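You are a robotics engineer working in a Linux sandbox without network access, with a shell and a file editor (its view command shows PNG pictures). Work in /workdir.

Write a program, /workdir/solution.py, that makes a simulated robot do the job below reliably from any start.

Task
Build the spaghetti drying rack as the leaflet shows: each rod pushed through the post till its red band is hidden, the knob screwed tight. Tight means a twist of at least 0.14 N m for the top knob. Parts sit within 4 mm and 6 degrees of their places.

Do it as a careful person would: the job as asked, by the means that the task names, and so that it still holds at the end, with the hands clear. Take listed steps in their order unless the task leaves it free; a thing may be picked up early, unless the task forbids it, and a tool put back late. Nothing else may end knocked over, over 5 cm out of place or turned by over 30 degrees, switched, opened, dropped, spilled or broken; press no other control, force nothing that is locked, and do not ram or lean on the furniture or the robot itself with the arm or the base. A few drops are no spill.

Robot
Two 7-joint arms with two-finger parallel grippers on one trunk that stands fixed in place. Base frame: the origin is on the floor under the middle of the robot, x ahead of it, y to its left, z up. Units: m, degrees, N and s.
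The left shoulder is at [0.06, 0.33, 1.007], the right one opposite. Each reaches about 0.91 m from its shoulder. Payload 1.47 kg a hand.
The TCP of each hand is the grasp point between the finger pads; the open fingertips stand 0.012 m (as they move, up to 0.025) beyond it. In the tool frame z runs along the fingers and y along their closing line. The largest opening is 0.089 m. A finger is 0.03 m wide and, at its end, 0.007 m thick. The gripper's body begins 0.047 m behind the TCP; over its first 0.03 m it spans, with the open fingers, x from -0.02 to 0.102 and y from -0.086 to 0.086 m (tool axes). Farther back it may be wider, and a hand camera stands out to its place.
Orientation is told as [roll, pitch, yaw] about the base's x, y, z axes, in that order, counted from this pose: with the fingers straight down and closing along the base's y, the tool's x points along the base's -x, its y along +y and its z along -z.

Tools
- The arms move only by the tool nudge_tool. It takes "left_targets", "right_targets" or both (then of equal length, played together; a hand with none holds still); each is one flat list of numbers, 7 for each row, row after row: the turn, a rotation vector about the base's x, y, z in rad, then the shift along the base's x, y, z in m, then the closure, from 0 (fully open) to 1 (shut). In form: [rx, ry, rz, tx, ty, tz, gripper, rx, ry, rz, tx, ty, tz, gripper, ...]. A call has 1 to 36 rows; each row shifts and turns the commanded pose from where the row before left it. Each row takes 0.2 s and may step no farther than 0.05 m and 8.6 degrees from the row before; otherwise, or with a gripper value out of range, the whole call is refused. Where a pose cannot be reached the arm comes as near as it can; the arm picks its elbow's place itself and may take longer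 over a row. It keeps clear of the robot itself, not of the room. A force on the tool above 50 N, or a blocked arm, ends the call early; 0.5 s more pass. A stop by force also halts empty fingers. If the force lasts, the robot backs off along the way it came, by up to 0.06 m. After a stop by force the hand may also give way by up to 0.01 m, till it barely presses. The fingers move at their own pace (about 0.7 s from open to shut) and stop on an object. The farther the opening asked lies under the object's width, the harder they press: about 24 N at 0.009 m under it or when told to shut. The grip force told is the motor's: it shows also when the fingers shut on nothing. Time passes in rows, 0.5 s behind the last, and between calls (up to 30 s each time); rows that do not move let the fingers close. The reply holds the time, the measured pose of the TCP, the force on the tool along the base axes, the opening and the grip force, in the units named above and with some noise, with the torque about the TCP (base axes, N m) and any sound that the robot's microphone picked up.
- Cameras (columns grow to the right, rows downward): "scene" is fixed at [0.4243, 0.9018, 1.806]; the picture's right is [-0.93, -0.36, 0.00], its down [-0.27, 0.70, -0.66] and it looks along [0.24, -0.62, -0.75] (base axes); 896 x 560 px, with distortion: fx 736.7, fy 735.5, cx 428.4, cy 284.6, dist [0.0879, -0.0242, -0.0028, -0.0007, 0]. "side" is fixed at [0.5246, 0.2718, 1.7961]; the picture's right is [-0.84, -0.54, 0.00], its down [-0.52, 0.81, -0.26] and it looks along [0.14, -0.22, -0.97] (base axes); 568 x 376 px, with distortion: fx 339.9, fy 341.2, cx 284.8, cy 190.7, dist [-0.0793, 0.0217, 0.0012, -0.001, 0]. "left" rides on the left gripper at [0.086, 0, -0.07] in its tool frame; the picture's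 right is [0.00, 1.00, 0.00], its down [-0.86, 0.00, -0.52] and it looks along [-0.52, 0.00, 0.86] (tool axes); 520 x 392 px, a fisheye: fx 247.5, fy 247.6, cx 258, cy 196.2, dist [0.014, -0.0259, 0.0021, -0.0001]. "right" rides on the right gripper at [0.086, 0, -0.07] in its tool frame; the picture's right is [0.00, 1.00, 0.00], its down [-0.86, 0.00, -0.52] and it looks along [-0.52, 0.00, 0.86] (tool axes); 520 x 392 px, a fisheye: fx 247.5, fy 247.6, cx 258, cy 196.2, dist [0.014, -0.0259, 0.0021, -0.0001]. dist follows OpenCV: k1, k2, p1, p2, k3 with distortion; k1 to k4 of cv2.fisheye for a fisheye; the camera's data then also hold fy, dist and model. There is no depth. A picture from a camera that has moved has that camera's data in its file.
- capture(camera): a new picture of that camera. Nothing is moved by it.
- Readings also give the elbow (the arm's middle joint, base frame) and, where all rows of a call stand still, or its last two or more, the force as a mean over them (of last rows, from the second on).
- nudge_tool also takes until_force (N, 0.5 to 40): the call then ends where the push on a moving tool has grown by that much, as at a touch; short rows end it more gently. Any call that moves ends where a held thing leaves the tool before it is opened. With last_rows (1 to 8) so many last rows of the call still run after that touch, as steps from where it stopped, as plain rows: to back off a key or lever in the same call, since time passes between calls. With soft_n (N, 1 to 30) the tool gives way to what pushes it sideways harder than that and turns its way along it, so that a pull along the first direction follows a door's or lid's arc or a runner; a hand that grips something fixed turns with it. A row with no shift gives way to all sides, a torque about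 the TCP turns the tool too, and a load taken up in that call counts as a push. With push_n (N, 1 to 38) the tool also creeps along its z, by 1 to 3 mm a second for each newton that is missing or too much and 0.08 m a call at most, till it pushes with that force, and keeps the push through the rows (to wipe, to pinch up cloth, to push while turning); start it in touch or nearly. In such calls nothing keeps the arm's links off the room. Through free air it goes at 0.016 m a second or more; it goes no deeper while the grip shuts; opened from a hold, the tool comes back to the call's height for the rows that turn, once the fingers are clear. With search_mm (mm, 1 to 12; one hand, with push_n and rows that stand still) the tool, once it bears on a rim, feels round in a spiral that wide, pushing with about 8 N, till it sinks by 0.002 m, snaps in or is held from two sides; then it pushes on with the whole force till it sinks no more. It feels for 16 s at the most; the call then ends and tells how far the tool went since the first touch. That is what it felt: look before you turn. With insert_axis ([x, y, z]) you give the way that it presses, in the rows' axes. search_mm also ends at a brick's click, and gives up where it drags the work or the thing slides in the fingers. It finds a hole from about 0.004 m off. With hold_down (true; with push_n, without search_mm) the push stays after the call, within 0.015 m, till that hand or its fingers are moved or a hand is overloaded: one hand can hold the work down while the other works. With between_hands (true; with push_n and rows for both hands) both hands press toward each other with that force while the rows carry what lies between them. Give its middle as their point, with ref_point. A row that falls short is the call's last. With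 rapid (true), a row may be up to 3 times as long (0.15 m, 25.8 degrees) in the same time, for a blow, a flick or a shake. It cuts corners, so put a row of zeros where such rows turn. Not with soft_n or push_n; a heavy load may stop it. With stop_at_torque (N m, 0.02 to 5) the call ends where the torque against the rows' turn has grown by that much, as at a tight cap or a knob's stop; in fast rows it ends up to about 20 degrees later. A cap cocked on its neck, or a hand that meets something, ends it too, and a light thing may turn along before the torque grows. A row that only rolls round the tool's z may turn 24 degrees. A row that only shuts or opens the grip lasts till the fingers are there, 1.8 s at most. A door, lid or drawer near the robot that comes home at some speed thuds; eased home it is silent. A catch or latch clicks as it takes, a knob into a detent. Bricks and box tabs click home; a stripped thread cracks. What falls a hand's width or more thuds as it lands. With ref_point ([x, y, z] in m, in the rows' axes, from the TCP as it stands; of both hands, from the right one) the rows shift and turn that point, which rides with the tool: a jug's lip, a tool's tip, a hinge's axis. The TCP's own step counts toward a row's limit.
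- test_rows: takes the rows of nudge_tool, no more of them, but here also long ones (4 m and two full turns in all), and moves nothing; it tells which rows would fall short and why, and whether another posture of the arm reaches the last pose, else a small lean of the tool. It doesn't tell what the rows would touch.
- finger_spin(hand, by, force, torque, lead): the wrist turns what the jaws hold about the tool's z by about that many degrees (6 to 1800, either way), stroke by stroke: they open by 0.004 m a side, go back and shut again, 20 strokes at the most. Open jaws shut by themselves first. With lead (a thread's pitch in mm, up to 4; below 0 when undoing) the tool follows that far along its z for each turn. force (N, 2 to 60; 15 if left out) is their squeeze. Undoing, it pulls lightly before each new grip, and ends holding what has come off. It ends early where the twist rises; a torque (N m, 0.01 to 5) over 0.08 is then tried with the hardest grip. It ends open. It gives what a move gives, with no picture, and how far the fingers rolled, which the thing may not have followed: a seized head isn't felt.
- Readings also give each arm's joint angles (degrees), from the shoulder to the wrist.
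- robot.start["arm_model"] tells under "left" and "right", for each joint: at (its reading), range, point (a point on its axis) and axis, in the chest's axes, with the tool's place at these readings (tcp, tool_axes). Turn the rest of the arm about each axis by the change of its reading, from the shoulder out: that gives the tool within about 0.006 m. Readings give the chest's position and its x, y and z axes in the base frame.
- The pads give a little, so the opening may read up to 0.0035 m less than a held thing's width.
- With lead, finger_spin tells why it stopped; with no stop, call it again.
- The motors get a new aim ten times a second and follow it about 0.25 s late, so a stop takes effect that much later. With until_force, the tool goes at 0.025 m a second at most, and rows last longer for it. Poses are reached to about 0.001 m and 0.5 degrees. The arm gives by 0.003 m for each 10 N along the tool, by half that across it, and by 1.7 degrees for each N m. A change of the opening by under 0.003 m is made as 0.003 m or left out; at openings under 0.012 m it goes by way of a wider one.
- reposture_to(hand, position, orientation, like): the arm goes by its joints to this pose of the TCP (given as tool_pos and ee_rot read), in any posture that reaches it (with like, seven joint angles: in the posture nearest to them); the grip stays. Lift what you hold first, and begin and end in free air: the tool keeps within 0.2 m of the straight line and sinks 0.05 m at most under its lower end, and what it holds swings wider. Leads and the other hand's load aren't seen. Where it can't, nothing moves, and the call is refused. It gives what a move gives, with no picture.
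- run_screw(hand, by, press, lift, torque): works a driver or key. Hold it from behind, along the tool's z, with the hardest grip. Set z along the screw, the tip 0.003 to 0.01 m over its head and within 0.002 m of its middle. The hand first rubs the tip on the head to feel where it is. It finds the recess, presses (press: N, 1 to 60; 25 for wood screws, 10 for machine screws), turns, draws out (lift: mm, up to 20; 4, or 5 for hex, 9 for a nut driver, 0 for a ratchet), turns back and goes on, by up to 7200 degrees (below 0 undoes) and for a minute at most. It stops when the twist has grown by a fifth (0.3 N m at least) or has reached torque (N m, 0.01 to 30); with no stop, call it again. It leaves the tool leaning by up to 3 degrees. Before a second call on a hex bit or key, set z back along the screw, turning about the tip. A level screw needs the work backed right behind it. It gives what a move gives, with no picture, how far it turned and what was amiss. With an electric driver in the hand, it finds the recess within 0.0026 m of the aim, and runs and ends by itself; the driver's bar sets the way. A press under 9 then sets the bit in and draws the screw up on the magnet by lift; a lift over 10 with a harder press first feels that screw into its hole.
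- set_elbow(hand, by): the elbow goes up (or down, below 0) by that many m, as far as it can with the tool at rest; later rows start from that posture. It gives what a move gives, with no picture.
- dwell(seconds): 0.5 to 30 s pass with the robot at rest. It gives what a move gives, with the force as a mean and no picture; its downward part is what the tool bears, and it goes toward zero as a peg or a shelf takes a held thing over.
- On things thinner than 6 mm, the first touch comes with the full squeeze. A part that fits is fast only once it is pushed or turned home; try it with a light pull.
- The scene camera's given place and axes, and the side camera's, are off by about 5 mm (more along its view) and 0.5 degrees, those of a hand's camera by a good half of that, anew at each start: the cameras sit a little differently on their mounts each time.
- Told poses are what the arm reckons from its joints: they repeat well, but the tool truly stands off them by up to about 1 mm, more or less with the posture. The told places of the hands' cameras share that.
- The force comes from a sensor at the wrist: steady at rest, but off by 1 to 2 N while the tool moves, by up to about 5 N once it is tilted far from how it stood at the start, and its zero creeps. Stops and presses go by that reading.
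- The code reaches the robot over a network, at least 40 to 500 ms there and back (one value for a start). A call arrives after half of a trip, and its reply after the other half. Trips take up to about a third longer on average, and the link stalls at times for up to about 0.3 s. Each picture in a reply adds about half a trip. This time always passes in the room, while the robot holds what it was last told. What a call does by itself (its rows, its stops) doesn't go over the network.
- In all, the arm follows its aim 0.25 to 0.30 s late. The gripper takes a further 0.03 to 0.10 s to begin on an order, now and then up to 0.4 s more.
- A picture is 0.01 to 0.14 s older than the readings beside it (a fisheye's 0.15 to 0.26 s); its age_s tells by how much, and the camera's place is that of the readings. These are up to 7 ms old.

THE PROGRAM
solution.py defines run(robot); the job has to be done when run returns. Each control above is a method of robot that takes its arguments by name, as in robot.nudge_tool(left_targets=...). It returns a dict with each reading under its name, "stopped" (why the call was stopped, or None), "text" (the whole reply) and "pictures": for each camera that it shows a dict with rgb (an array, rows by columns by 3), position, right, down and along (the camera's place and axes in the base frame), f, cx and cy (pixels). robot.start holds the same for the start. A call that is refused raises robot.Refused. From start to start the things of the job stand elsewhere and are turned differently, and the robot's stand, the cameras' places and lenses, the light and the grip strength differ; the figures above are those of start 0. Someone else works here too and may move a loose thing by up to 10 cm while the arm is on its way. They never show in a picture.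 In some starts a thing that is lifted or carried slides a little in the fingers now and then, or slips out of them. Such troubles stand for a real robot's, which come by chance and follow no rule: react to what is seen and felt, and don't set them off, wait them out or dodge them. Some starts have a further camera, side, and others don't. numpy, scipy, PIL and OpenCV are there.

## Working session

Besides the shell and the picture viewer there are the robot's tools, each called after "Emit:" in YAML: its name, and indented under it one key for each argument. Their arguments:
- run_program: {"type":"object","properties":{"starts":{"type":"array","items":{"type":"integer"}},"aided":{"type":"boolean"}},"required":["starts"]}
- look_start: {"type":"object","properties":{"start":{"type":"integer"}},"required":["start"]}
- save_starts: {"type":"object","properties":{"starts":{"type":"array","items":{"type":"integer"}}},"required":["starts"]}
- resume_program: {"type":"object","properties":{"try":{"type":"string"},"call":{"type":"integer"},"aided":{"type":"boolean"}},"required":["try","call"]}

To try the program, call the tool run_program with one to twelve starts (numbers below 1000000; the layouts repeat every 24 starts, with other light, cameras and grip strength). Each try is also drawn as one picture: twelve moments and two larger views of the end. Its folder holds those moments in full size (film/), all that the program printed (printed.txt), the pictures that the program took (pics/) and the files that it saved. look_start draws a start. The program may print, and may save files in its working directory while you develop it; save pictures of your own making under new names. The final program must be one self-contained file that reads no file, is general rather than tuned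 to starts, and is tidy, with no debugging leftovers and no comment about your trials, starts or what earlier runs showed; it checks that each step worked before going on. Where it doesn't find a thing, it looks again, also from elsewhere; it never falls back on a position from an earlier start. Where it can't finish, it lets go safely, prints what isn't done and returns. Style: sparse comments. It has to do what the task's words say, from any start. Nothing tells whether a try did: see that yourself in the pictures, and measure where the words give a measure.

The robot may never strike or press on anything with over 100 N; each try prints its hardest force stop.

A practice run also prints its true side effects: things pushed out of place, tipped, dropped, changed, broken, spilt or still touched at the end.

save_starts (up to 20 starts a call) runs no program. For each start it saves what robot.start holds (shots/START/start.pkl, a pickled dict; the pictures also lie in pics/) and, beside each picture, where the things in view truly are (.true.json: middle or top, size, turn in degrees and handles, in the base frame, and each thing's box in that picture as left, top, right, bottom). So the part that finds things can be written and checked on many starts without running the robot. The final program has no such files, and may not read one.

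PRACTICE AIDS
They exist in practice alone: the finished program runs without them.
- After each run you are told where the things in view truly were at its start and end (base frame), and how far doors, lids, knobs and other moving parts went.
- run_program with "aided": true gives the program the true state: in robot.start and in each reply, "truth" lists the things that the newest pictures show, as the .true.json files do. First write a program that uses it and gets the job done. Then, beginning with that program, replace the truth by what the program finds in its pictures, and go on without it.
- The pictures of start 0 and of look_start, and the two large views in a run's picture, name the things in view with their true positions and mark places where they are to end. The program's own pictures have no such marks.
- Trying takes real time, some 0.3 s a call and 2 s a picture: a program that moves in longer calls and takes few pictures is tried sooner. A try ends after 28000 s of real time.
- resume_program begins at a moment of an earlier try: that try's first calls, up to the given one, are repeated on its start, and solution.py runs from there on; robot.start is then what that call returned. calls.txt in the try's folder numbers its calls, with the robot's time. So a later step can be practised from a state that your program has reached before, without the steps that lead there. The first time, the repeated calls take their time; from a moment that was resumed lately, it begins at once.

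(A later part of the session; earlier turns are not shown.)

```bash
cd /workdir; cat src/d_find.py src/e_arm.py
```

```text
# ---------------------------------------------------------------- finding the parts

CELL = 0.003
GRID = np.stack(np.meshgrid(np.arange(0.35, 1.1, CELL), np.arange(-0.75, 0.75, CELL), 0, indexing='ij'), -1)[:, :, 0]
YAWS = range(0, 180, 3)


def top_down(view, z, known=(), step=1):
    """The picture laid on the level plane at z; nan where that is out of sight or a known body is seen."""
    points, coarse = GRID[::step, ::step] + z * EZ, GRID[::4, ::4] + z * EZ
    px = view.project(points)
    covered = first_hit(coarse.reshape(-1, 3), view.pose[:3, 3], view.solids + solids_of(known, view.tools)) < np.inf
    covered = cv2.resize(covered.reshape(coarse.shape[:2]).astype(np.float32), points.shape[1::-1])
    return np.where((view.inside(px) & (covered < 0.2))[..., None], view.sample(px), np.nan).astype(np.float32)


def woodness(colour):
    return np.clip((colour[..., 0] - colour[..., 2]) / 60, 0, 1) * np.clip(colour[..., 1] / 140, 0, 1)


def redness(colour):
    return np.clip(3 * (colour[..., 0] - 2 * colour[..., 1] + colour[..., 2]) / (colour.sum(-1) + 30), 0, 1)


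def agreed(views, z, quality, known=()):
    """How much of a quality the plane at z has in all the views that show it."""
    return np.nan_to_num(np.fmin.reduce([quality(top_down(view, z, known)) for view in views]))


def part_level(views):
    """The height at which the views agree best on where there is wood."""
    def agreement(z):
        maps = np.array([woodness(top_down(view, z, step=2)) for view in views]) ** 2
        maps = maps[:, np.isfinite(maps).sum(0) >= 2]
        return np.nanmin(maps, 0).sum() / np.nanmax(maps, 0).sum()
    coarse = max(np.arange(0.62, 0.9, 0.02), key=agreement)
    return max(coarse + np.arange(-0.015, 0.016, 0.005), key=agreement)


def bare_table(views, z):
    """The cells at which some view shows the table's green."""
    ahead = (abs(GRID[..., 0] - 0.7) < 0.2) & (abs(GRID[..., 1]) < 0.6)
    bare = np.zeros(GRID.shape[:2], bool)
    for view in views:
        colour = top_down(view, z)
        green = (colour[..., 1] - colour[..., 0]) / (colour.sum(-1) + 10)
        bare |= green > max(np.nanpercentile(np.r_[green[ahead], 0], 90) - 0.045, 0.02)
    bare = cv2.morphologyEx(cv2.medianBlur(bare.astype(np.uint8), 5), cv2.MORPH_CLOSE, np.ones((5, 5)))
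    return bare > 0


def footprint(body, margin):
    """The cells under a body."""
    cells = np.zeros(GRID.shape[:2], bool)
    for at, half in placed(body.pose, body.shape.solids):
        cells |= (abs(apply(inv(at), GRID + at[2, 3] * EZ)) < half + margin).all(-1)
    return cells


def bar_scores(image, length, width, margin, yaws=YAWS):
    """For each yaw and cell, how much brighter a rectangle there is than its border."""
    r = np.arange(-int(length / 2 / CELL) - 8, int(length / 2 / CELL) + 9) * CELL
    offsets, scores = np.stack(np.meshgrid(r, r, 0, indexing='ij'), -1)[:, :, 0], []
    for yaw in yaws:
        u, v = abs(offsets @ bearing(yaw)) - length / 2, abs(offsets @ bearing(yaw + 90)) - width / 2
        inner = np.clip(0.5 - np.maximum(u, v) / CELL, 0, 1)
        sides, ends = (u < 0) & (v > CELL / 2) & (v < margin), (v < 0) & (u > CELL / 2) & (u < margin)
        kernel = inner / inner.sum() - 0.7 * sides / sides.sum() - 0.3 * ends / ends.sum()
        scores.append(cv2.filter2D(image, -1, kernel))
    return np.array(scores)


def peaks(scores, length, width, count, least):
    """The best places and yaws, each more than a length or a width from the others."""
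    best, which = scores.max(0), scores.argmax(0)
    for _ in range(count):
        i = np.unravel_index(best.argmax(), best.shape)
        if best[i] < least:
            return
        yaw, away = YAWS[which[i]], GRID - GRID[i]
        best[(abs(away @ bearing(yaw)) < length) & (abs(away @ bearing(yaw + 90)) < width)] = -1
        yield GRID[i], yaw


def best_of(bodies):
    return max(bodies, key=lambda body: body.score, default=None)


def foot_at(views, shape, point, yaw, known):
    foot = Body(shape, upright(point - FOOT_H * EZ, yaw))
    fit(views, [foot], [give((12, 12, 8), (0.5, 3, 5))], known, reach=10)
    slide(views, foot, along(EX, 0.03), known)
    fit(views, [foot], [give(6, (1, 3, 3))], known)
    return foot


def post_at(views, point, yaw, known):
    """Tries the post both ways round and at every roll."""
    line = Body(Post(RODS), lying(point, yaw) @ shift(z=-0.13))
    fit(views, [line], [give((12, 8, 12), (3, 5, 12))], known, reach=10)
    ways = [line.pose, line.pose @ turn(EY, 180, (0, 0, 0.13))]
    posts = [Body(Post(), way @ turn(EZ, roll)) for way in ways for roll in range(-90, 90, 15)]
    post = max(posts, key=lambda body: slide(views, body, along(EZ, 0.05), known))
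    fit(views, [post], [give(4, (2, 2, 10))], known)
    return post


def knob_at(views, point, known):
    """Tries the knob standing, on its head and on its side."""
    middle = shift(z=-KNOB_H / 2)
    ways = [frame(point), frame(point) @ turn(EX, 180)] + [lying(point, yaw) for yaw in range(0, 360, 30)]
    knobs = [Body(Knob(), way @ middle) for way in ways]
    for knob in knobs:
        fit(views, [knob], [give(8, (8, 8, 0.1))], known, reach=8)
    return best_of(knobs)


def find_bars(views, table, shapes, known):
    """Finds the feet and the post; a shape that is not seen is left out."""
    level, candidates, found = table + FOOT_H, [], []
    wood = cv2.morphologyEx(agreed(views, level, woodness, known), cv2.MORPH_CLOSE, np.ones((5, 5)))
    for point, yaw in peaks(bar_scores(wood, 0.27, 0.041, 0.012), 0.16, 0.03, 8, 0.1):
        point = point + level * EZ
        for shape in shapes:
            if isinstance(shape, Post):
                candidates.append(post_at(views, point, yaw, known))
            else:
                candidates += [foot_at(views, shape, point, yaw + turned, known)
                               for turned in ((0, 90) if isinstance(shape, Cross) else (0,))]
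    for body in sorted(candidates, key=lambda body: -body.score):
        taken = any(body.shape.name == other.shape.name or same_place(body, other) for other in found)
        if body.score > 0.5 and not taken:
            found.append(body)
    return found


def same_place(a, b):
    return norm(a.middle - b.middle) < 0.025 and abs(a.axis @ b.axis) > 0.9


def find_rods(views, table, known):
    rods = []
    for view in views:
        colour = np.nan_to_num(top_down(view, table + 0.02, known))
        bands = bar_scores(redness(colour), BAND_L, 2 * ROD_R, 0.009)
        sticks = bar_scores(woodness(colour), ROD_L, 2 * ROD_R, 0.009)
        for point, yaw in peaks(np.sqrt(np.clip(bands, 0, 1) * np.clip(sticks, 0, 1)), 0.03, 0.009, 14, 0.12):
            rod = Body(Rod(), lying(point + (table + 0.02) * EZ, yaw))
            fit([view], [rod], [give((5, 8, 5), (3, 3, 0.1))], known, reach=6)
            fit([view], [rod], [give((2, 4, 2), (2, 1, 0.1))], known, reach=2)
            sight = unit(rod.at - view.pose[:3, 3])
            if rod.score > 0.55 and all(norm(np.cross(other.at - rod.at, sight)) > 0.011 for other in rods):
                rods.append(rod)
    return rods


def find_knob(views, table, known):
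    level = table + 0.022
    blobs = bar_scores(agreed(views, level, redness, known), 0.028, 0.028, 0.015, yaws=[0])
    knob = best_of(knob_at(views, point + level * EZ, known) for point, _ in peaks(blobs, 0.03, 0.03, 3, 0.15))
    return knob if knob and knob.score > 0.45 else None

# ---------------------------------------------------------------- arms

HANDS = LEFT, RIGHT = 'left', 'right'
FINGERS_DOWN = np.diag([-1.0, 1.0, -1.0])
OPEN = 0.089


class Chain:
    """One arm's kinematics, for choosing postures."""

    def __init__(self, start, hand):
        model = start['arm_model'][hand]
        chest = frame(start['chest position'], Rotation.from_matrix(np.array(start['chest axes']).T).as_matrix())
        self.at, self.limits = np.radians(model['at']), np.radians(model['range'])
        self.points, self.axes = apply(chest, model['point']), unit(np.array(model['axis']) @ chest[:3, :3].T)
        self.tool = chest @ frame(model['tcp'], Rotation.from_matrix(np.array(model['tool_axes']).T).as_matrix())
        self.shoulder = self.points[0]

    def forward(self, joints):
        turns = Rotation.from_rotvec(self.axes * (joints - self.at)[:, None]).as_matrix()
        pose, points, axes = np.eye(4), [], []
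        for point, axis, rot in zip(self.points, self.axes, turns):
            points.append(apply(pose, point)), axes.append(pose[:3, :3] @ axis)
            pose = pose @ frame(point - rot @ point, rot)
        return pose @ self.tool, np.array(points), np.array(axes)

    def descend(self, goal, joints, rounds=60):
        joints = np.array(joints, float)
        for _ in range(rounds):
            tool, points, axes = self.forward(joints)
            error = step_between(tool, goal) * (1, 1, 1, 0.3, 0.3, 0.3)
            slopes = np.vstack([np.cross(axes, tool[:3, 3] - points).T, 0.3 * axes.T])
            inverse = slopes.T @ inv(slopes @ slopes.T + 1e-4 * np.eye(6))
            relax = -joints * (0, 0, 0.4, 0, 0.02, 0, 0)
            change = inverse @ error + relax - inverse @ (slopes @ relax)
            joints = np.clip(joints + change * min(1, 0.3 / max(abs(change).max(), 1e-9)),
                             self.limits[:, 0] + 0.05, self.limits[:, 1] - 0.05)
            if abs(change).max() < 2e-3:
                break
        return joints if norm(error) < 0.002 else None

    def posture(self, goal):
        """An elbow-up posture for the goal, or None."""
        wrist = apply(goal, (0, 0, -0.247)) - self.shoulder
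        sign = self.axes[0, 2]
        facing = np.radians(azimuth(wrist))
        level = hand_at((0, 0, 0), azimuth(wrist), angle(goal[:3, 2], -EZ))
        roll = sign * np.arctan2(level[:3, 1] @ goal[:3, 0], level[:3, 0] @ goal[:3, 0])
        for side in (0.0, 1.2, -1.2):
            joints = self.descend(goal, (sign * facing, 0.4, 0, 1.6, side, 0.9, np.clip(roll - side, -2.9, 2.9)))
            if joints is not None and abs(joints[4]) < 2.4:
                return joints
        return None


class Arms:
    """Moves the hands and takes pictures."""

    def __init__(self, robot):
        self.robot, self.reading = robot, dict(robot.start)
        self.mounts = {camera: np.zeros(6) for camera in (*HANDS, 'scene')}
        self.chains = {h: Chain(robot.start, h) for h in HANDS}
        self.aim = {h: self.tool(h) for h in HANDS}
        self.closure = {h: 0.0 for h in HANDS}
        self.stopped, self.text = None, ''

    def tool(self, hand):
        rot = Rotation.from_euler('xyz', self.reading[hand + '_ee_rot'], degrees=True).as_matrix()
        return frame(self.reading[hand + '_tool_pos'], rot @ FINGERS_DOWN)

    def tools(self):
        return {h: self.tool(h) for h in HANDS}

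    def width(self, hand):
        return self.reading[hand + '_width']

    def force(self, hand):
        return np.array(self.reading[hand + '_contact_force'])

    def joints(self, hand):
        return np.radians(self.reading[hand + '_joint angles'])

    def call(self, control, **arguments):
        reply = getattr(self.robot, control)(**arguments)
        self.reading.update(reply)
        self.stopped, self.text = reply.get('stopped'), reply.get('text', '')
        return reply

    def look(self, camera):
        picture = self.robot.capture(camera=camera)['pictures'][camera]
        return View(camera, picture, self.tools(), {h: self.width(h) for h in HANDS}, self.mounts)

    def rows(self, hand, poses):
        steps = [step_between(a, b) for a, b in zip([self.aim[hand]] + poses, poses)]
        return {hand + '_targets': [float(x) for step in steps for x in (*step[3:], *step[:3], self.closure[hand])]}

    def can_follow(self, hand, goals):
        return 'fall short' not in self.robot.test_rows(**self.rows(hand, list(goals)))['text']

    def play(self, hand, poses, **options):
        """Sends poses as rows; False if the call ended early."""
        for i in range(0, len(poses), 36):
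            self.call('nudge_tool', **self.rows(hand, poses[i:i + 36]), **options)
            early = self.stopped or 'out of reach' in self.text
            self.aim[hand] = self.tool(hand) if early or 'push_n' in options else poses[i:i + 36][-1]
            if early:
                return False
        return True

    def move(self, hand, *goals, speed=0.2):
        """Straight lines through the goals, easing in and out; False if stopped on the way."""
        poses, last = [], self.aim[hand]
        for goal in goals:
            step = step_between(last, goal)
            n = int(np.ceil(1.5 * max(norm(step[:3]) / (0.2 * speed), np.degrees(norm(step[3:])) / 8.4, 1e-3)))
            t = np.arange(1, n + 1) / n
            poses += [stepped(last, step * s) for s in t * t * (3 - 2 * t)]
            last = goal
        return self.play(hand, poses + [last, last])

    def go(self, hand, *goals, speed=0.2):
        """A move through free air that has to arrive."""
        if not self.move(hand, *goals, speed=speed):
            raise Failed(f'the {hand} hand was stopped on its way')
        miss = step_between(self.tool(hand), goals[-1])
        if (norm(miss[:3]) > 0.002 or norm(miss[3:]) > 0.012) and norm(self.force(hand)) < 6:
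            self.aim[hand] = self.tool(hand)
            self.move(hand, goals[-1], speed=speed)

    def home_in(self, hand, goal, point=(0, 0, 0), within=0.0004, free=None):
        """Works round the arm's dead band until a point of the tool frame is at its place."""
        for _ in range(8):
            miss = apply(goal, point) - apply(self.tool(hand), point)
            if free is not None:
                miss -= free * (miss @ free)
            if norm(miss) < within:
                break
            aim = frame(0.6 * miss) @ self.aim[hand]
            away = frame(0.003 * (-goal[:3, 2] if free is None else -free)) @ aim
            self.play(hand, [away, aim, aim, aim])

    def feel(self, hand, way, force, step=0.004):
        """Moves along way until a touch; True if there was one."""
        n = int(np.ceil(norm(way) / step))
        poses = [frame(np.asarray(way) * i / n) @ self.aim[hand] for i in range(1, n + 1)]
        return not self.play(hand, poses, until_force=force)

    def grip(self, hand, width=0.0):
        self.closure[hand] = float(np.clip(1 - width / OPEN, 0, 1))
        self.play(hand, [self.aim[hand]])
        return self.width(hand)

    def repose(self, hand, goal):
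        """Goes to the goal by the joints, in an elbow-up posture."""
        joints = self.chains[hand].posture(goal)
        if joints is None:
            raise Failed(f'the {hand} hand cannot reach there')
        angles = Rotation.from_matrix(goal[:3, :3] @ FINGERS_DOWN).as_euler('xyz', degrees=True)
        try:
            self.call('reposture_to', hand=hand, position=goal[:3, 3].tolist(), orientation=angles.tolist(),
                      like=np.degrees(joints).tolist())
        except self.robot.Refused as refusal:
            raise Failed(f'the {hand} arm cannot change its posture') from refusal
        self.aim[hand] = self.tool(hand) if self.stopped else goal
```

```bash
cd /workdir; cat src/f_work.py dev/devtail.py dev/mk.sh
```

```text
# ---------------------------------------------------------------- looking round, picking and placing

HOME = {LEFT: hand_at((0.47, 0.33, 1.07), -10, 42), RIGHT: hand_at((0.47, -0.30, 1.07), 10, 42)}
SWEEP = np.hypot(FOOT_L, FOOT_W) / 2
HELD, SLID = give((1.5, 1, 1.5), (0.7, 3, 0.7)), give((8, 2, 8), (2, 15, 2))


def between(a, b):
    """Poses on the straight way from a to b."""
    step = step_between(a, b)
    n = int(max(norm(step[:3]) / 0.015, norm(step[3:]) / 0.08)) + 1
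    return [stepped(a, step * i / n) for i in range(1, n + 1)]


def at_height(pose, z):
    return frame((*pose[:2, 3], max(z, pose[2, 3])), pose[:3, :3])


def resting_give(body):
    """How far a fit may move a loose part."""
    if isinstance(body.shape, Knob):
        return give(4, 0.1) if abs(body.axis[2]) > 0.7 else give(3, (8, 8, 0.1))
    if isinstance(body.shape, Post):
        return give(3, (1, 2, 8))
    return give(3, (1, 2, 0.1)) if isinstance(body.shape, Rod) else give(3, (0.3, 1, 3))


class Workshop(Arms):
    """Knows where the parts are, and moves them without touching others."""

    def __init__(self, robot):
        super().__init__(robot)
        self.loose, self.built, self.came_from = [], [], {}
        self.table, self.bare, self.site = 0.0, None, None

    @property
    def bodies(self):
        return self.built + self.loose

    def clearance(self, hand, pose, width=None, ignore=(), floor=0.0):
        """The room that the hand and its load would have at that pose, above a floor that high over the table."""
        tools, other = {**self.tools(), hand: pose}, RIGHT if hand == LEFT else LEFT
        moving = placed(pose, gripper_solids(width or self.width(hand)) + [HAND_CAMERA])
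        moving += solids_of([b for b in self.bodies if b.hand == hand], tools)
        fixed = placed(tools[other], gripper_solids(self.width(other)) + [HAND_CAMERA])
        fixed += solids_of([b for b in self.bodies if b.hand != hand and b not in ignore], tools)
        return gap(moving, fixed + [box((0.7, 0, self.table + floor - 0.5), (1, 1, 0.5))])

    def reaches(self, hand, *poses):
        return all(self.chains[hand].posture(pose) is not None for pose in poses)

    def routes(self, hand, start, goal):
        yield [goal]
        top = max(start[2, 3], goal[2, 3])
        for z in (top, top + 0.04, top + 0.1, top + 0.2):
            over = [at_height(start, z), at_height(goal, z)]
            yield over + [goal]
            for aside in (frame((-0.12, 0, 0)), frame((-0.05, np.sign(HOME[hand][1, 3]) * 0.15, 0))):
                yield [over[0], aside @ stepped(over[0], step_between(*over) / 2), over[1], goal]
        yield [at_height(start, top), HOME[hand], at_height(goal, top), goal]

    def travel(self, hand, goal):
        """Goes to the goal by the first route that is free and within the arm's reach."""
        start, room = self.aim[hand], lambda pose: self.clearance(hand, pose, floor=0.02)
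        need = min(0.015, room(start), room(goal)) - 0.002
        for route in self.routes(hand, start, goal):
            legs = [(a, b) for a, b in zip([start] + route, route) if norm(step_between(a, b)) > 1e-6]
            route = [b for _, b in legs] or [goal]
            if all(room(pose) >= need for a, b in legs for pose in between(a, b)) and self.can_follow(hand, route):
                return self.go(hand, *route, speed=0.24)
        raise Failed(f'no free way for the {hand} hand')

    def withdraw(self, hand):
        """Backs an empty hand away from what is between its fingers."""
        now = self.aim[hand]
        ways = [now @ shift(z=-0.06), shift(z=0.06) @ now, shift(z=0.03) @ now @ shift(z=-0.05), shift(z=0.22) @ now]
        ways.sort(key=lambda way: -round(min(0.004, *(self.clearance(hand, p) for p in between(now, way))), 3))
        for way in ways:
            if self.clearance(hand, way) > 0.01 and self.can_follow(hand, [way]):
                return self.go(hand, way, speed=0.12)

    def go_home(self, hand):
        """Takes the hand to its lookout and the arm to its usual posture."""
        if self.table:
            roll = np.degrees(self.joints(hand)[6])
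            unwound = self.aim[hand] @ turn(EZ, -0.8 * roll)
            if abs(roll) > 120 and min(self.clearance(hand, p) for p in between(self.aim[hand], unwound)) > 0.01:
                self.go(hand, unwound)
            try:
                self.travel(hand, HOME[hand])
            except Failed:
                if self.clearance(hand, self.aim[hand]) < 0.05:
                    raise
        usual = self.chains[hand].posture(HOME[hand])
        if abs(self.joints(hand) - usual).max() > 0.5 or norm(step_between(self.aim[hand], HOME[hand])) > 0.01:
            self.repose(hand, HOME[hand])

    def close_views(self, hand, point, count, depth=0.14):
        """Pictures of a point from several sides, as far as the hand gets there."""
        views = []
        for heading, tilt in ((0, 55), (-55, 15), (55, 15), (-35, 50), (35, 50), (0, 10), (-70, 55), (70, 55)):
            pose = hand_at(point, heading, tilt, depth)
            if len(views) < count and self.clearance(hand, pose, floor=0.02) > 0.02 and self.reaches(hand, pose):
                try:
                    self.travel(hand, pose)
                    views.append(self.look(hand))
                except Failed:
                    continue
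        return views

    def find_loose(self, views, shapes):
        """Finds all rods that lie about and the other parts named."""
        self.loose = find_rods([view for view in views if view.camera in HANDS][::-1], self.table, self.built)
        self.loose += find_bars(views, self.table, [s for s in shapes if not isinstance(s, Knob)], self.bodies)
        knob = any(isinstance(s, Knob) for s in shapes) and find_knob(views, self.table, self.bodies)
        self.loose += [knob] if knob else []

    def first_look(self):
        """Finds the table and the parts, and how the cameras sit on their mounts."""
        for hand in (RIGHT, LEFT):
            self.go_home(hand)
        views, scene = [self.look(hand) for hand in HANDS], self.look('scene')
        self.table = part_level(views + [scene]) - FOOT_H
        self.find_loose(views, [LowerFoot(), UpperFoot(), Post()])
        for hand in HANDS:
            near = [b.middle for b in self.loose if isinstance(b.shape, Rod) == (hand == RIGHT)]
            if not near:
                raise Failed('the parts are not in sight')
            views += self.close_views(hand, np.minimum(np.mean(near, 0), (0.68, 1, 1)), 3)
            self.go_home(hand)
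        for reach in (10, 4):
            fit(views, self.loose, [3 * resting_give(b) for b in self.loose], reach=reach, calibrate=HANDS)
        self.find_loose(views, [LowerFoot(), UpperFoot(), Post(), Knob()])
        fit(views, self.loose, [resting_give(b) for b in self.loose], reach=3, calibrate=HANDS)
        bars = [b for b in self.loose if not isinstance(b.shape, (Rod, Knob))]
        self.table = min((b.middle[2] - b.shape.rests for b in bars), default=self.table)
        for reach in (15, 5):
            fit([scene], self.loose, [give(0.1, 0.01)] * len(self.loose), reach=reach, calibrate=('scene',))
        self.bare = bare_table(views + [scene], self.table)
        for body in self.loose:
            if body.middle[2] - body.shape.rests < self.table + 0.004:
                self.bare |= footprint(body, 0.014)

    def room(self, ignore=()):
        """For each cell, the distance to the nearest thing on the table, and to the table's front edge."""
        rows = self.bare[:, abs(GRID[0, :, 1]) < 0.4].mean(1) > 0.5
        inset = GRID[..., 0] - GRID[rows.argmax(), 0, 0]
        free = self.bare | (inset < 0.012)
        for body in self.bodies:
            if body.hand is None and body not in ignore:
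                free = free & ~footprint(body, 0.003)
        return cv2.distanceTransform(free.astype(np.uint8), cv2.DIST_L2, 5) * CELL, inset

    def spots(self, body, radius, near, offsets=((0, 0, 0),)):
        """Places, the nearest first, at which the table is free that far round each of the offsets."""
        room, inset = self.room([body])
        free = (room > radius) & (inset > 0.0)
        if self.site is not None:
            free &= norm((GRID - self.site)[..., :2], axis=-1) > SWEEP + radius
        fits = inset > 0.05
        for offset in offsets:
            fits &= np.roll(free, -np.round(np.divide(offset[:2], CELL)).astype(int), (0, 1))
        points = GRID[::8, ::8][fits[::8, ::8]] + self.table * EZ
        return sorted(points, key=lambda point: norm(point[:2] - near[:2]))

    def refit(self, views, body):
        """Corrects a loose part's pose from close pictures; the last one has to show it."""
        fit(views, [body], [resting_give(body)], self.bodies, reach=5)
        fit(views[-1:], [body], [give(0.3, 0.1)], self.bodies, reach=1.5)
        if body.score < 0.55:
            raise Failed(f'the {body.shape.name} is not where it was')

    def check_hold(self, body, views=None):
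        """Measures how the part sits in the fingers, which may have changed."""
        views = views or [self.look(body.hand)]
        if self.width(body.hand) < 0.006:
            raise Failed(f'the {body.shape.name} slipped out')
        slid, others = Body(body.shape, body.pose, body.hand), [b for b in self.bodies if b is not body]
        fit(views, [body], [HELD], others, reach=3)
        fit(views, [slid], [SLID], others, reach=12)
        slide(views, slid, along(body.shape.axis, 0.01 if isinstance(body.shape, Knob) else 0.06), others)
        fit(views, [slid], [SLID], others)
        if slid.score > body.score + 0.06:
            body.pose, body.score = slid.pose, slid.score
        if body.score < 0.45:
            raise Failed(f'the {body.shape.name} does not sit well in the fingers')

    def can_take(self, hand, body, grasp, opening):
        pose = body.pose @ grasp
        poses = [pose, shift(z=0.03) @ pose, shift(z=0.07) @ pose]
        room = min(self.clearance(hand, p, opening, ignore=[body]) for p in poses)
        return room > 0.0015 and self.reaches(hand, pose, poses[-1])

    def take(self, hand, body, grasp, opening):
        """Picks a loose part up; grasp is the tool's pose in the part's frame."""
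        self.travel(hand, shift(z=0.075) @ body.pose @ grasp)
        self.grip(hand, opening)
        views = [self.look(hand)]
        self.refit(views, body)
        self.go(hand, shift(z=0.035) @ body.pose @ grasp)
        self.refit(views + [self.look(hand)], body)
        goal = body.pose @ grasp
        self.go(hand, shift(z=0.03) @ goal, speed=0.05)
        self.feel(hand, (0, 0, -0.03), 4)
        if self.tool(hand)[2, 3] > goal[2, 3] + 0.004:
            raise Failed(f'the fingers met something above the {body.shape.name}')
        if not body.shape.grips[0] < self.grip(hand) < body.shape.grips[1]:
            self.grip(hand, opening)
            raise Failed(f'the fingers missed the {body.shape.name}')
        self.came_from[hand] = body.pose, opening
        body.pose, body.hand = inv(self.tool(hand)) @ body.pose, hand
        self.go(hand, shift(z=0.04) @ self.aim[hand], speed=0.1)
        self.check_hold(body)

    def let_go(self, body):
        hand = body.hand
        body.pose, body.hand = body.world(self.tools()), None
        self.grip(hand, self.came_from.pop(hand)[1])

    def put(self, body, place):
        """Sets a held part down and takes the hand away."""
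        hand = body.hand
        self.travel(hand, shift(z=0.04) @ place @ inv(body.pose))
        self.check_hold(body)
        self.go(hand, shift(z=0.008) @ place @ inv(body.pose), speed=0.08)
        self.feel(hand, (0, 0, -0.014), 3, step=0.002)
        if self.width(hand) < 0.006:
            raise Failed(f'the {body.shape.name} slipped out')
        self.let_go(body)
        self.go(hand, shift(z=0.07) @ self.aim[hand], speed=0.12)
        body.pose = frame((*body.at[:2], place[2, 3]), place[:3, :3])

    def carry(self, body, options, hands=HANDS):
        """Moves a loose part by the first of the options (grasp, opening, places) that a hand can manage."""
        for grasp, opening, places in options:
            for hand in hands:
                if self.can_take(hand, body, grasp, opening):
                    for place in places:
                        pose = place @ grasp
                        if (self.clearance(hand, pose, opening, ignore=[body]) > 0.0015
                                and self.reaches(hand, pose, shift(z=0.07) @ pose)):
                            self.make_way(hand)
                            self.take(hand, body, grasp, opening)
                            self.put(body, place)
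                            return hand
        self.draw_near(body)
        raise Failed(f'the {body.shape.name} lay out of reach')

    def draw_near(self, body):
        """Hooks the open fingers behind a part and draws it towards the robot."""
        half = FOOT_W / 2 if body.shape.axis is EX else body.shape.rests
        for hand in sorted(HANDS, key=lambda h: norm(body.middle - self.chains[h].shoulder)):
            radial = unit((body.middle - self.chains[hand].shoulder) * (1, 1, 0))
            across = unit(np.cross(EZ, body.axis))
            across *= np.sign(across @ radial)
            for tilt in (30, 42, 55):
                behind = half + 0.008 + 0.016 * np.tan(np.radians(tilt))
                corner = body.middle + behind * across - (body.shape.rests - 0.012) * EZ * (body.shape.rests > 0.012)
                hook = hand_at(corner, azimuth(across), tilt, tip_reach(OPEN)) @ shift(x=0.015)
                if self.clearance(hand, hook, OPEN, ignore=[body]) > 0.002 and self.reaches(hand, hook, shift(z=0.05) @ hook):
                    self.make_way(hand)
                    self.grip(hand, OPEN)
                    self.travel(hand, shift(z=0.05) @ hook)
                    self.refit([self.look(hand)], body)
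                    if not self.feel(hand, (0, 0, -0.05), 4):
                        self.feel(hand, -0.11 * across, 8, step=0.005)
                        self.go(hand, frame(0.01 * across) @ self.aim[hand], speed=0.05)
                    return self.go(hand, shift(z=0.06) @ self.aim[hand], speed=0.1)

    def make_way(self, hand):
        other = RIGHT if hand == LEFT else LEFT
        if norm(step_between(self.aim[other], HOME[other])) > 0.01:
            self.free_hand(other)

    def free_hand(self, hand):
        """Puts back what the hand holds, or lets go of the rack, and takes the hand to its lookout."""
        self.aim[hand] = self.tool(hand)
        for body in [b for b in self.loose if b.hand == hand]:
            if self.width(hand) > 0.006:
                self.put_back(body)
            self.loose.remove(body)
        if self.closure[hand] == 1:
            self.grip(hand, max(self.width(hand) + 0.022 * (self.width(hand) > 0.015), 0.02))
        if self.table and self.clearance(hand, self.aim[hand]) < 0.02:
            self.withdraw(hand)
        self.go_home(hand)
        self.grip(hand, OPEN)

    def put_back(self, body):
        hand = body.hand
        try:
            if self.clearance(hand, self.aim[hand]) < 0.02:
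                self.go(hand, shift(z=0.035) @ self.aim[hand], speed=0.08)
            self.travel(hand, shift(z=0.04) @ self.came_from[hand][0] @ inv(body.pose))
        except Failed:
            self.aim[hand] = self.tool(hand)
        self.feel(hand, (0, 0, self.table - self.aim[hand][2, 3]), 3, step=0.005)
        self.let_go(body)

# ======== dev helpers
import pickle, time, os
np.set_printoptions(precision=4, suppress=True, linewidth=170)
def draw(view, bodies, name, others=(), sc=2):
    im = cv2.resize(view.rgb[:, :, ::-1], None, fx=sc, fy=sc, interpolation=cv2.INTER_CUBIC)
    cam = view.pose
    solids = view.solids + [(b.world(view.tools) @ at, half) for b in list(bodies)+list(others) for at, half in b.shape.solids]
    for b in bodies:
        w = b.world(view.tools); e = b.shape.edges(apply(inv(w), cam[:3, 3])); P = apply(w, e[:, :3]); h = hidden(P, cam[:3, 3], solids)
        for u, hh in zip(view.project(P), h):
            if not hh and abs(u).max()<3000:
                c=np.round(u * sc + (sc-1)/2).astype(int)
                if sc>1: cv2.circle(im, tuple(c), 1, (255, 255, 0), -1)
                elif 0<=c[0]<im.shape[1] and 0<=c[1]<im.shape[0]: im[c[1],c[0]]=(255,255,0)
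    if name: cv2.imwrite(name, im)
    return im
def desc(T):
    return f"p{np.round(T[:3,3]*1000,1)} xaz{azimuth(T[:3,0]):.1f} z{np.round(T[:3,2],3)}"
def rel(T):
    v=untwist(T); return f"{np.round(v[:3]*1000,1)}mm {np.round(np.degrees(v[3:]),1)}deg"
def st(A,h,t=''):
    r=A.reading; print(f"{t} t{r['time_s']} {r[h+'_tool_pos']} {r[h+'_ee_rot']} F{r[h+'_contact_force']} T{r[h+'_wrist_torque']} w{r[h+'_width']} g{r[h+'_gripper_force']}", 'STOP' if A.stopped else '')
_look=Arms.look; _call=Arms.call; _n=[0,0]
def look(self,camera):
    r=self.robot.capture(camera=camera); _n[0]+=1; _n[1]+=1; self.truth=r.get('truth')
    v=View(camera, r['pictures'][camera], self.tools(), {h: self.width(h) for h in HANDS}, self.mounts); v.n=_n[0]
    pickle.dump(dict(camera=camera,pic=r['pictures'][camera],tools=v.tools,widths=v.widths,truth=self.truth,mounts=dict(self.mounts)),open(f'v{_n[0]:03d}.pkl','wb'))
    return v
def call(self,control,**kw):
    _n[1]+=1
    r=_call(self,control,**kw)
    extra=[l for l in self.text.split('\n') if not l.startswith(('left_','right_','chest','time_s')) and 'joints allow' not in l and l!=self.stopped and l.strip()]
    if (self.stopped and 'as much as was asked' not in self.stopped) or extra: print(f'  [call {_n[1]} {control}]',self.stopped or '',extra or '')
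    return r
Arms.look=look; Arms.call=call
def loadv(f,mounts=None):
    o=pickle.load(open(f,'rb')); v=View(o['camera'],o['pic'],o['tools'],o['widths'],o['mounts'] if mounts is None else mounts); v.truth=o['truth']; return v
def tru(A,name):
    return [t for t in (A.truth or []) if t['name']==name and 'centre' in t]
def resume(robot,path):
    S=pickle.load(open(path,'rb'))
    for k,v in S['start'].items(): robot.start.setdefault(k,v)
    A=Arms(robot); A.mounts.update(S['mounts']); A.closure.update(S.get('closure',{})); _n[1]=S.get('n',0)
    for h in HANDS:
        if h not in S.get('closure',{}): A.closure[h]=float(np.clip(1-A.width(h)/OPEN,0,1))
    if 'aim' in S: A.aim.update(S['aim'])
    return A,S
def save(A,name,**kw):
    print('SAVED',name,'CALL',_n[1])
    pickle.dump(dict(kw,mounts=dict(A.mounts),closure=dict(A.closure),aim=dict(A.aim),n=_n[1],start={k:v for k,v in A.robot.start.items() if k!='pictures'}),open(name+'.pkl','wb'))
def trs(A,*names):
    print('   truth',[(t['name'],t['centre'],t.get('yaw'),t.get('tilt')) for n in names for t in tru(A,n)])
def terr(b,truth,tools):
    n={'feet':'lower foot','post':'rack post','rod':'drying rod','knob':'top knob'}.get(b.shape.name,b.shape.name)
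    c=apply(b.world(tools),(0,0,b.shape.middle)); T=[t for t in truth or [] if t['name']==n and 'centre' in t]
    if not T: return '?'
    return np.round(min((c-t['centre'] for t in T),key=norm)*1e3).astype(int).tolist()
_play=Arms.play; _feel=Arms.feel; _ch=Workshop.check_hold; _fr=Job.fit_rack; _rf=Workshop.refit; _cs=Job.choose_site
def feel(self,hand,way,force,step=.004):
    a=self.tool(hand); r=_feel(self,hand,way,force,step); print(f'  feel {hand} {norm(way)*1e3:.0f} went {norm((self.tool(hand)-a)[:3,3])*1e3:.1f} {r} F{self.force(hand)}'); return r
def ch(self,body,views=None):
    old=body.pose
    try: _ch(self,body,views)
    finally: print(f'  v{_n[0]} hold {body.shape.name} {body.score:.2f} moved {rel(inv(body.pivot())@inv(old)@body.pose@body.pivot())} err {terr(body,self.truth,self.tools())} w{self.width(body.hand)}')
def fr(self,views,reach=3):
    old=[b.pose for b in (self.base,self.post) if b]
    try: _fr(self,views,reach)
    finally: print(f'  v{_n[0]} rack',*[f'{b.score:.2f} {rel(inv(o)@b.pose)} err {terr(b,self.truth,self.tools())};' for b,o in zip((self.base,self.post),old)], f'tilt {angle(self.post.axis,EZ):.1f}' if self.post else '')
def rf(self,views,body,**k):
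    old=body.pose
    try: _rf(self,views,body,**k)
    finally: print(f'  v{_n[0]} refit {body.shape.name} {body.score:.2f} {rel(inv(old)@body.pose)} err {terr(body,self.truth,self.tools())}')
def cs(self):
    _cs(self); print('  site',self.site,'room',self.room([b for b in self.loose if isinstance(b.shape,(LowerFoot,Knob))])[0][tuple(np.round((self.site-GRID[0,0])[:2]/CELL).astype(int))])
Arms.feel=feel; Workshop.check_hold=ch; Job.fit_rack=fr; Workshop.refit=rf; Job.choose_site=cs
_sv=Job.survey
def sv(self,thorough):
    try: _sv(self,thorough)
    finally: print(f'  v{_n[0]} survey',[(b.shape.name[:3],round(b.score,2),terr(b,self.truth,self.tools())) for b in self.bodies if b.shape.name!='rod' or b.score<.8], 'rods',sum(b.shape.name=='rod' for b in self.loose))
Job.survey=sv
import builtins,sys,traceback
_run=run
def run(robot):
    log=open('log.txt','w'); pr=builtins.print; g=globals()
    g['print']=lambda *a,**k:(pr(*a,**k,file=log),log.flush())
    t=time.time()
    try: _run(robot)
    except Exception: print(traceback.format_exc()[-900:])
    print('real',round(time.time()-t)); 
    pr(open('log.txt').read().strip().split('\n')[-2][:200])
#!/bin/sh
# mk.sh [extra files]: builds solution.py from src + extras
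cd /workdir; cat src/*.py dev/devtail.py > dev/S.py
if [ $# -gt 0 ]; then cat dev/S.py "$@" > solution.py; else cat src/*.py > solution.py; fi
```

```bash
cd /workdir; grep -nE "STEP|Trouble|off |Looking|Clearing" runs/021_start46/log.txt | cut -c1-160
```

```text
1:STEP finding the parts 0.0
2:STEP the lower foot 48.6
8:Trouble with the lower foot: the left hand was stopped on its way.
10:Clearing the hands: the left hand was stopped on its way.
12:STEP the lower foot 94.2
19:STEP the upper foot 126.8
28:STEP the post 156.8
41:Trouble with the post: the left hand was stopped on its way.
43:Clearing the hands: the left hand was stopped on its way.
46:  rod 0 off 0.2 0.16
48:STEP rod 1 216.2
70:  rod 0 off 28.2 0.33
71:Trouble with rod 1: the rod is not in its hole.
74:  rod 0 off 1.0 0.73
76:STEP rod 2 363.9
96:  rod 1 off 3.8 0.60
97:STEP rod 2 433.2
103:  rod 1 off -0.2 0.60
104:STEP rod 3 463.8
115:Trouble with rod 3: the rack does not turn.
118:  rod 2 off 16.4 0.24
120:STEP rod 3 520.5
138:  rod 2 off -0.4 0.82
139:STEP rod 4 587.1
158:  rod 3 off 27.1 0.34
159:Trouble with rod 4: the rod is not in its hole.
162:  rod 3 off 0.1 0.78
164:STEP rod 5 659.8
182:  rod 4 off -0.5 0.55
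183:STEP rod 6 724.6
202:  rod 5 off -116.5 0.27
203:Trouble with rod 6: the rod is not in its hole.
206:  rod 5 off -0.2 0.75
208:STEP rod 7 806.3
226:  rod 6 off -107.5 0.20
227:Trouble with rod 7: the rod is not in its hole.
230:  rod 6 off -0.5 0.80
232:STEP rod 8 918.0
244:Trouble with rod 8: the rack does not turn.
247:  rod 7 off 34.1 0.15
249:STEP rod 8 1017.2
261:Trouble with rod 8: the rack does not turn.
264:  rod 7 off -73.6 0.20
266:STEP rod 8 1115.1
286:  rod 7 off -0.3 0.79
287:STEP rod 9 1197.2
298:Trouble with rod 9: the rack does not turn.
301:  rod 8 off -52.3 0.20
303:STEP rod 9 1249.5
315:Trouble with rod 9: the rack does not turn.
318:  rod 8 off -56.9 0.15
320:STEP rod 9 1352.3
330:Trouble with rod 9: the rod lay out of reach.
333:  rod 8 off 26.2 0.26
335:STEP rod 9 1451.5
345:STEP rod 9 1504.5
363:  rod 8 off 15.0 0.82
364:STEP rod 9 1556.4
368:  rod 8 off 11.4 0.82
369:STEP rod 9 1570.0
373:  rod 8 off 6.9 0.77
```

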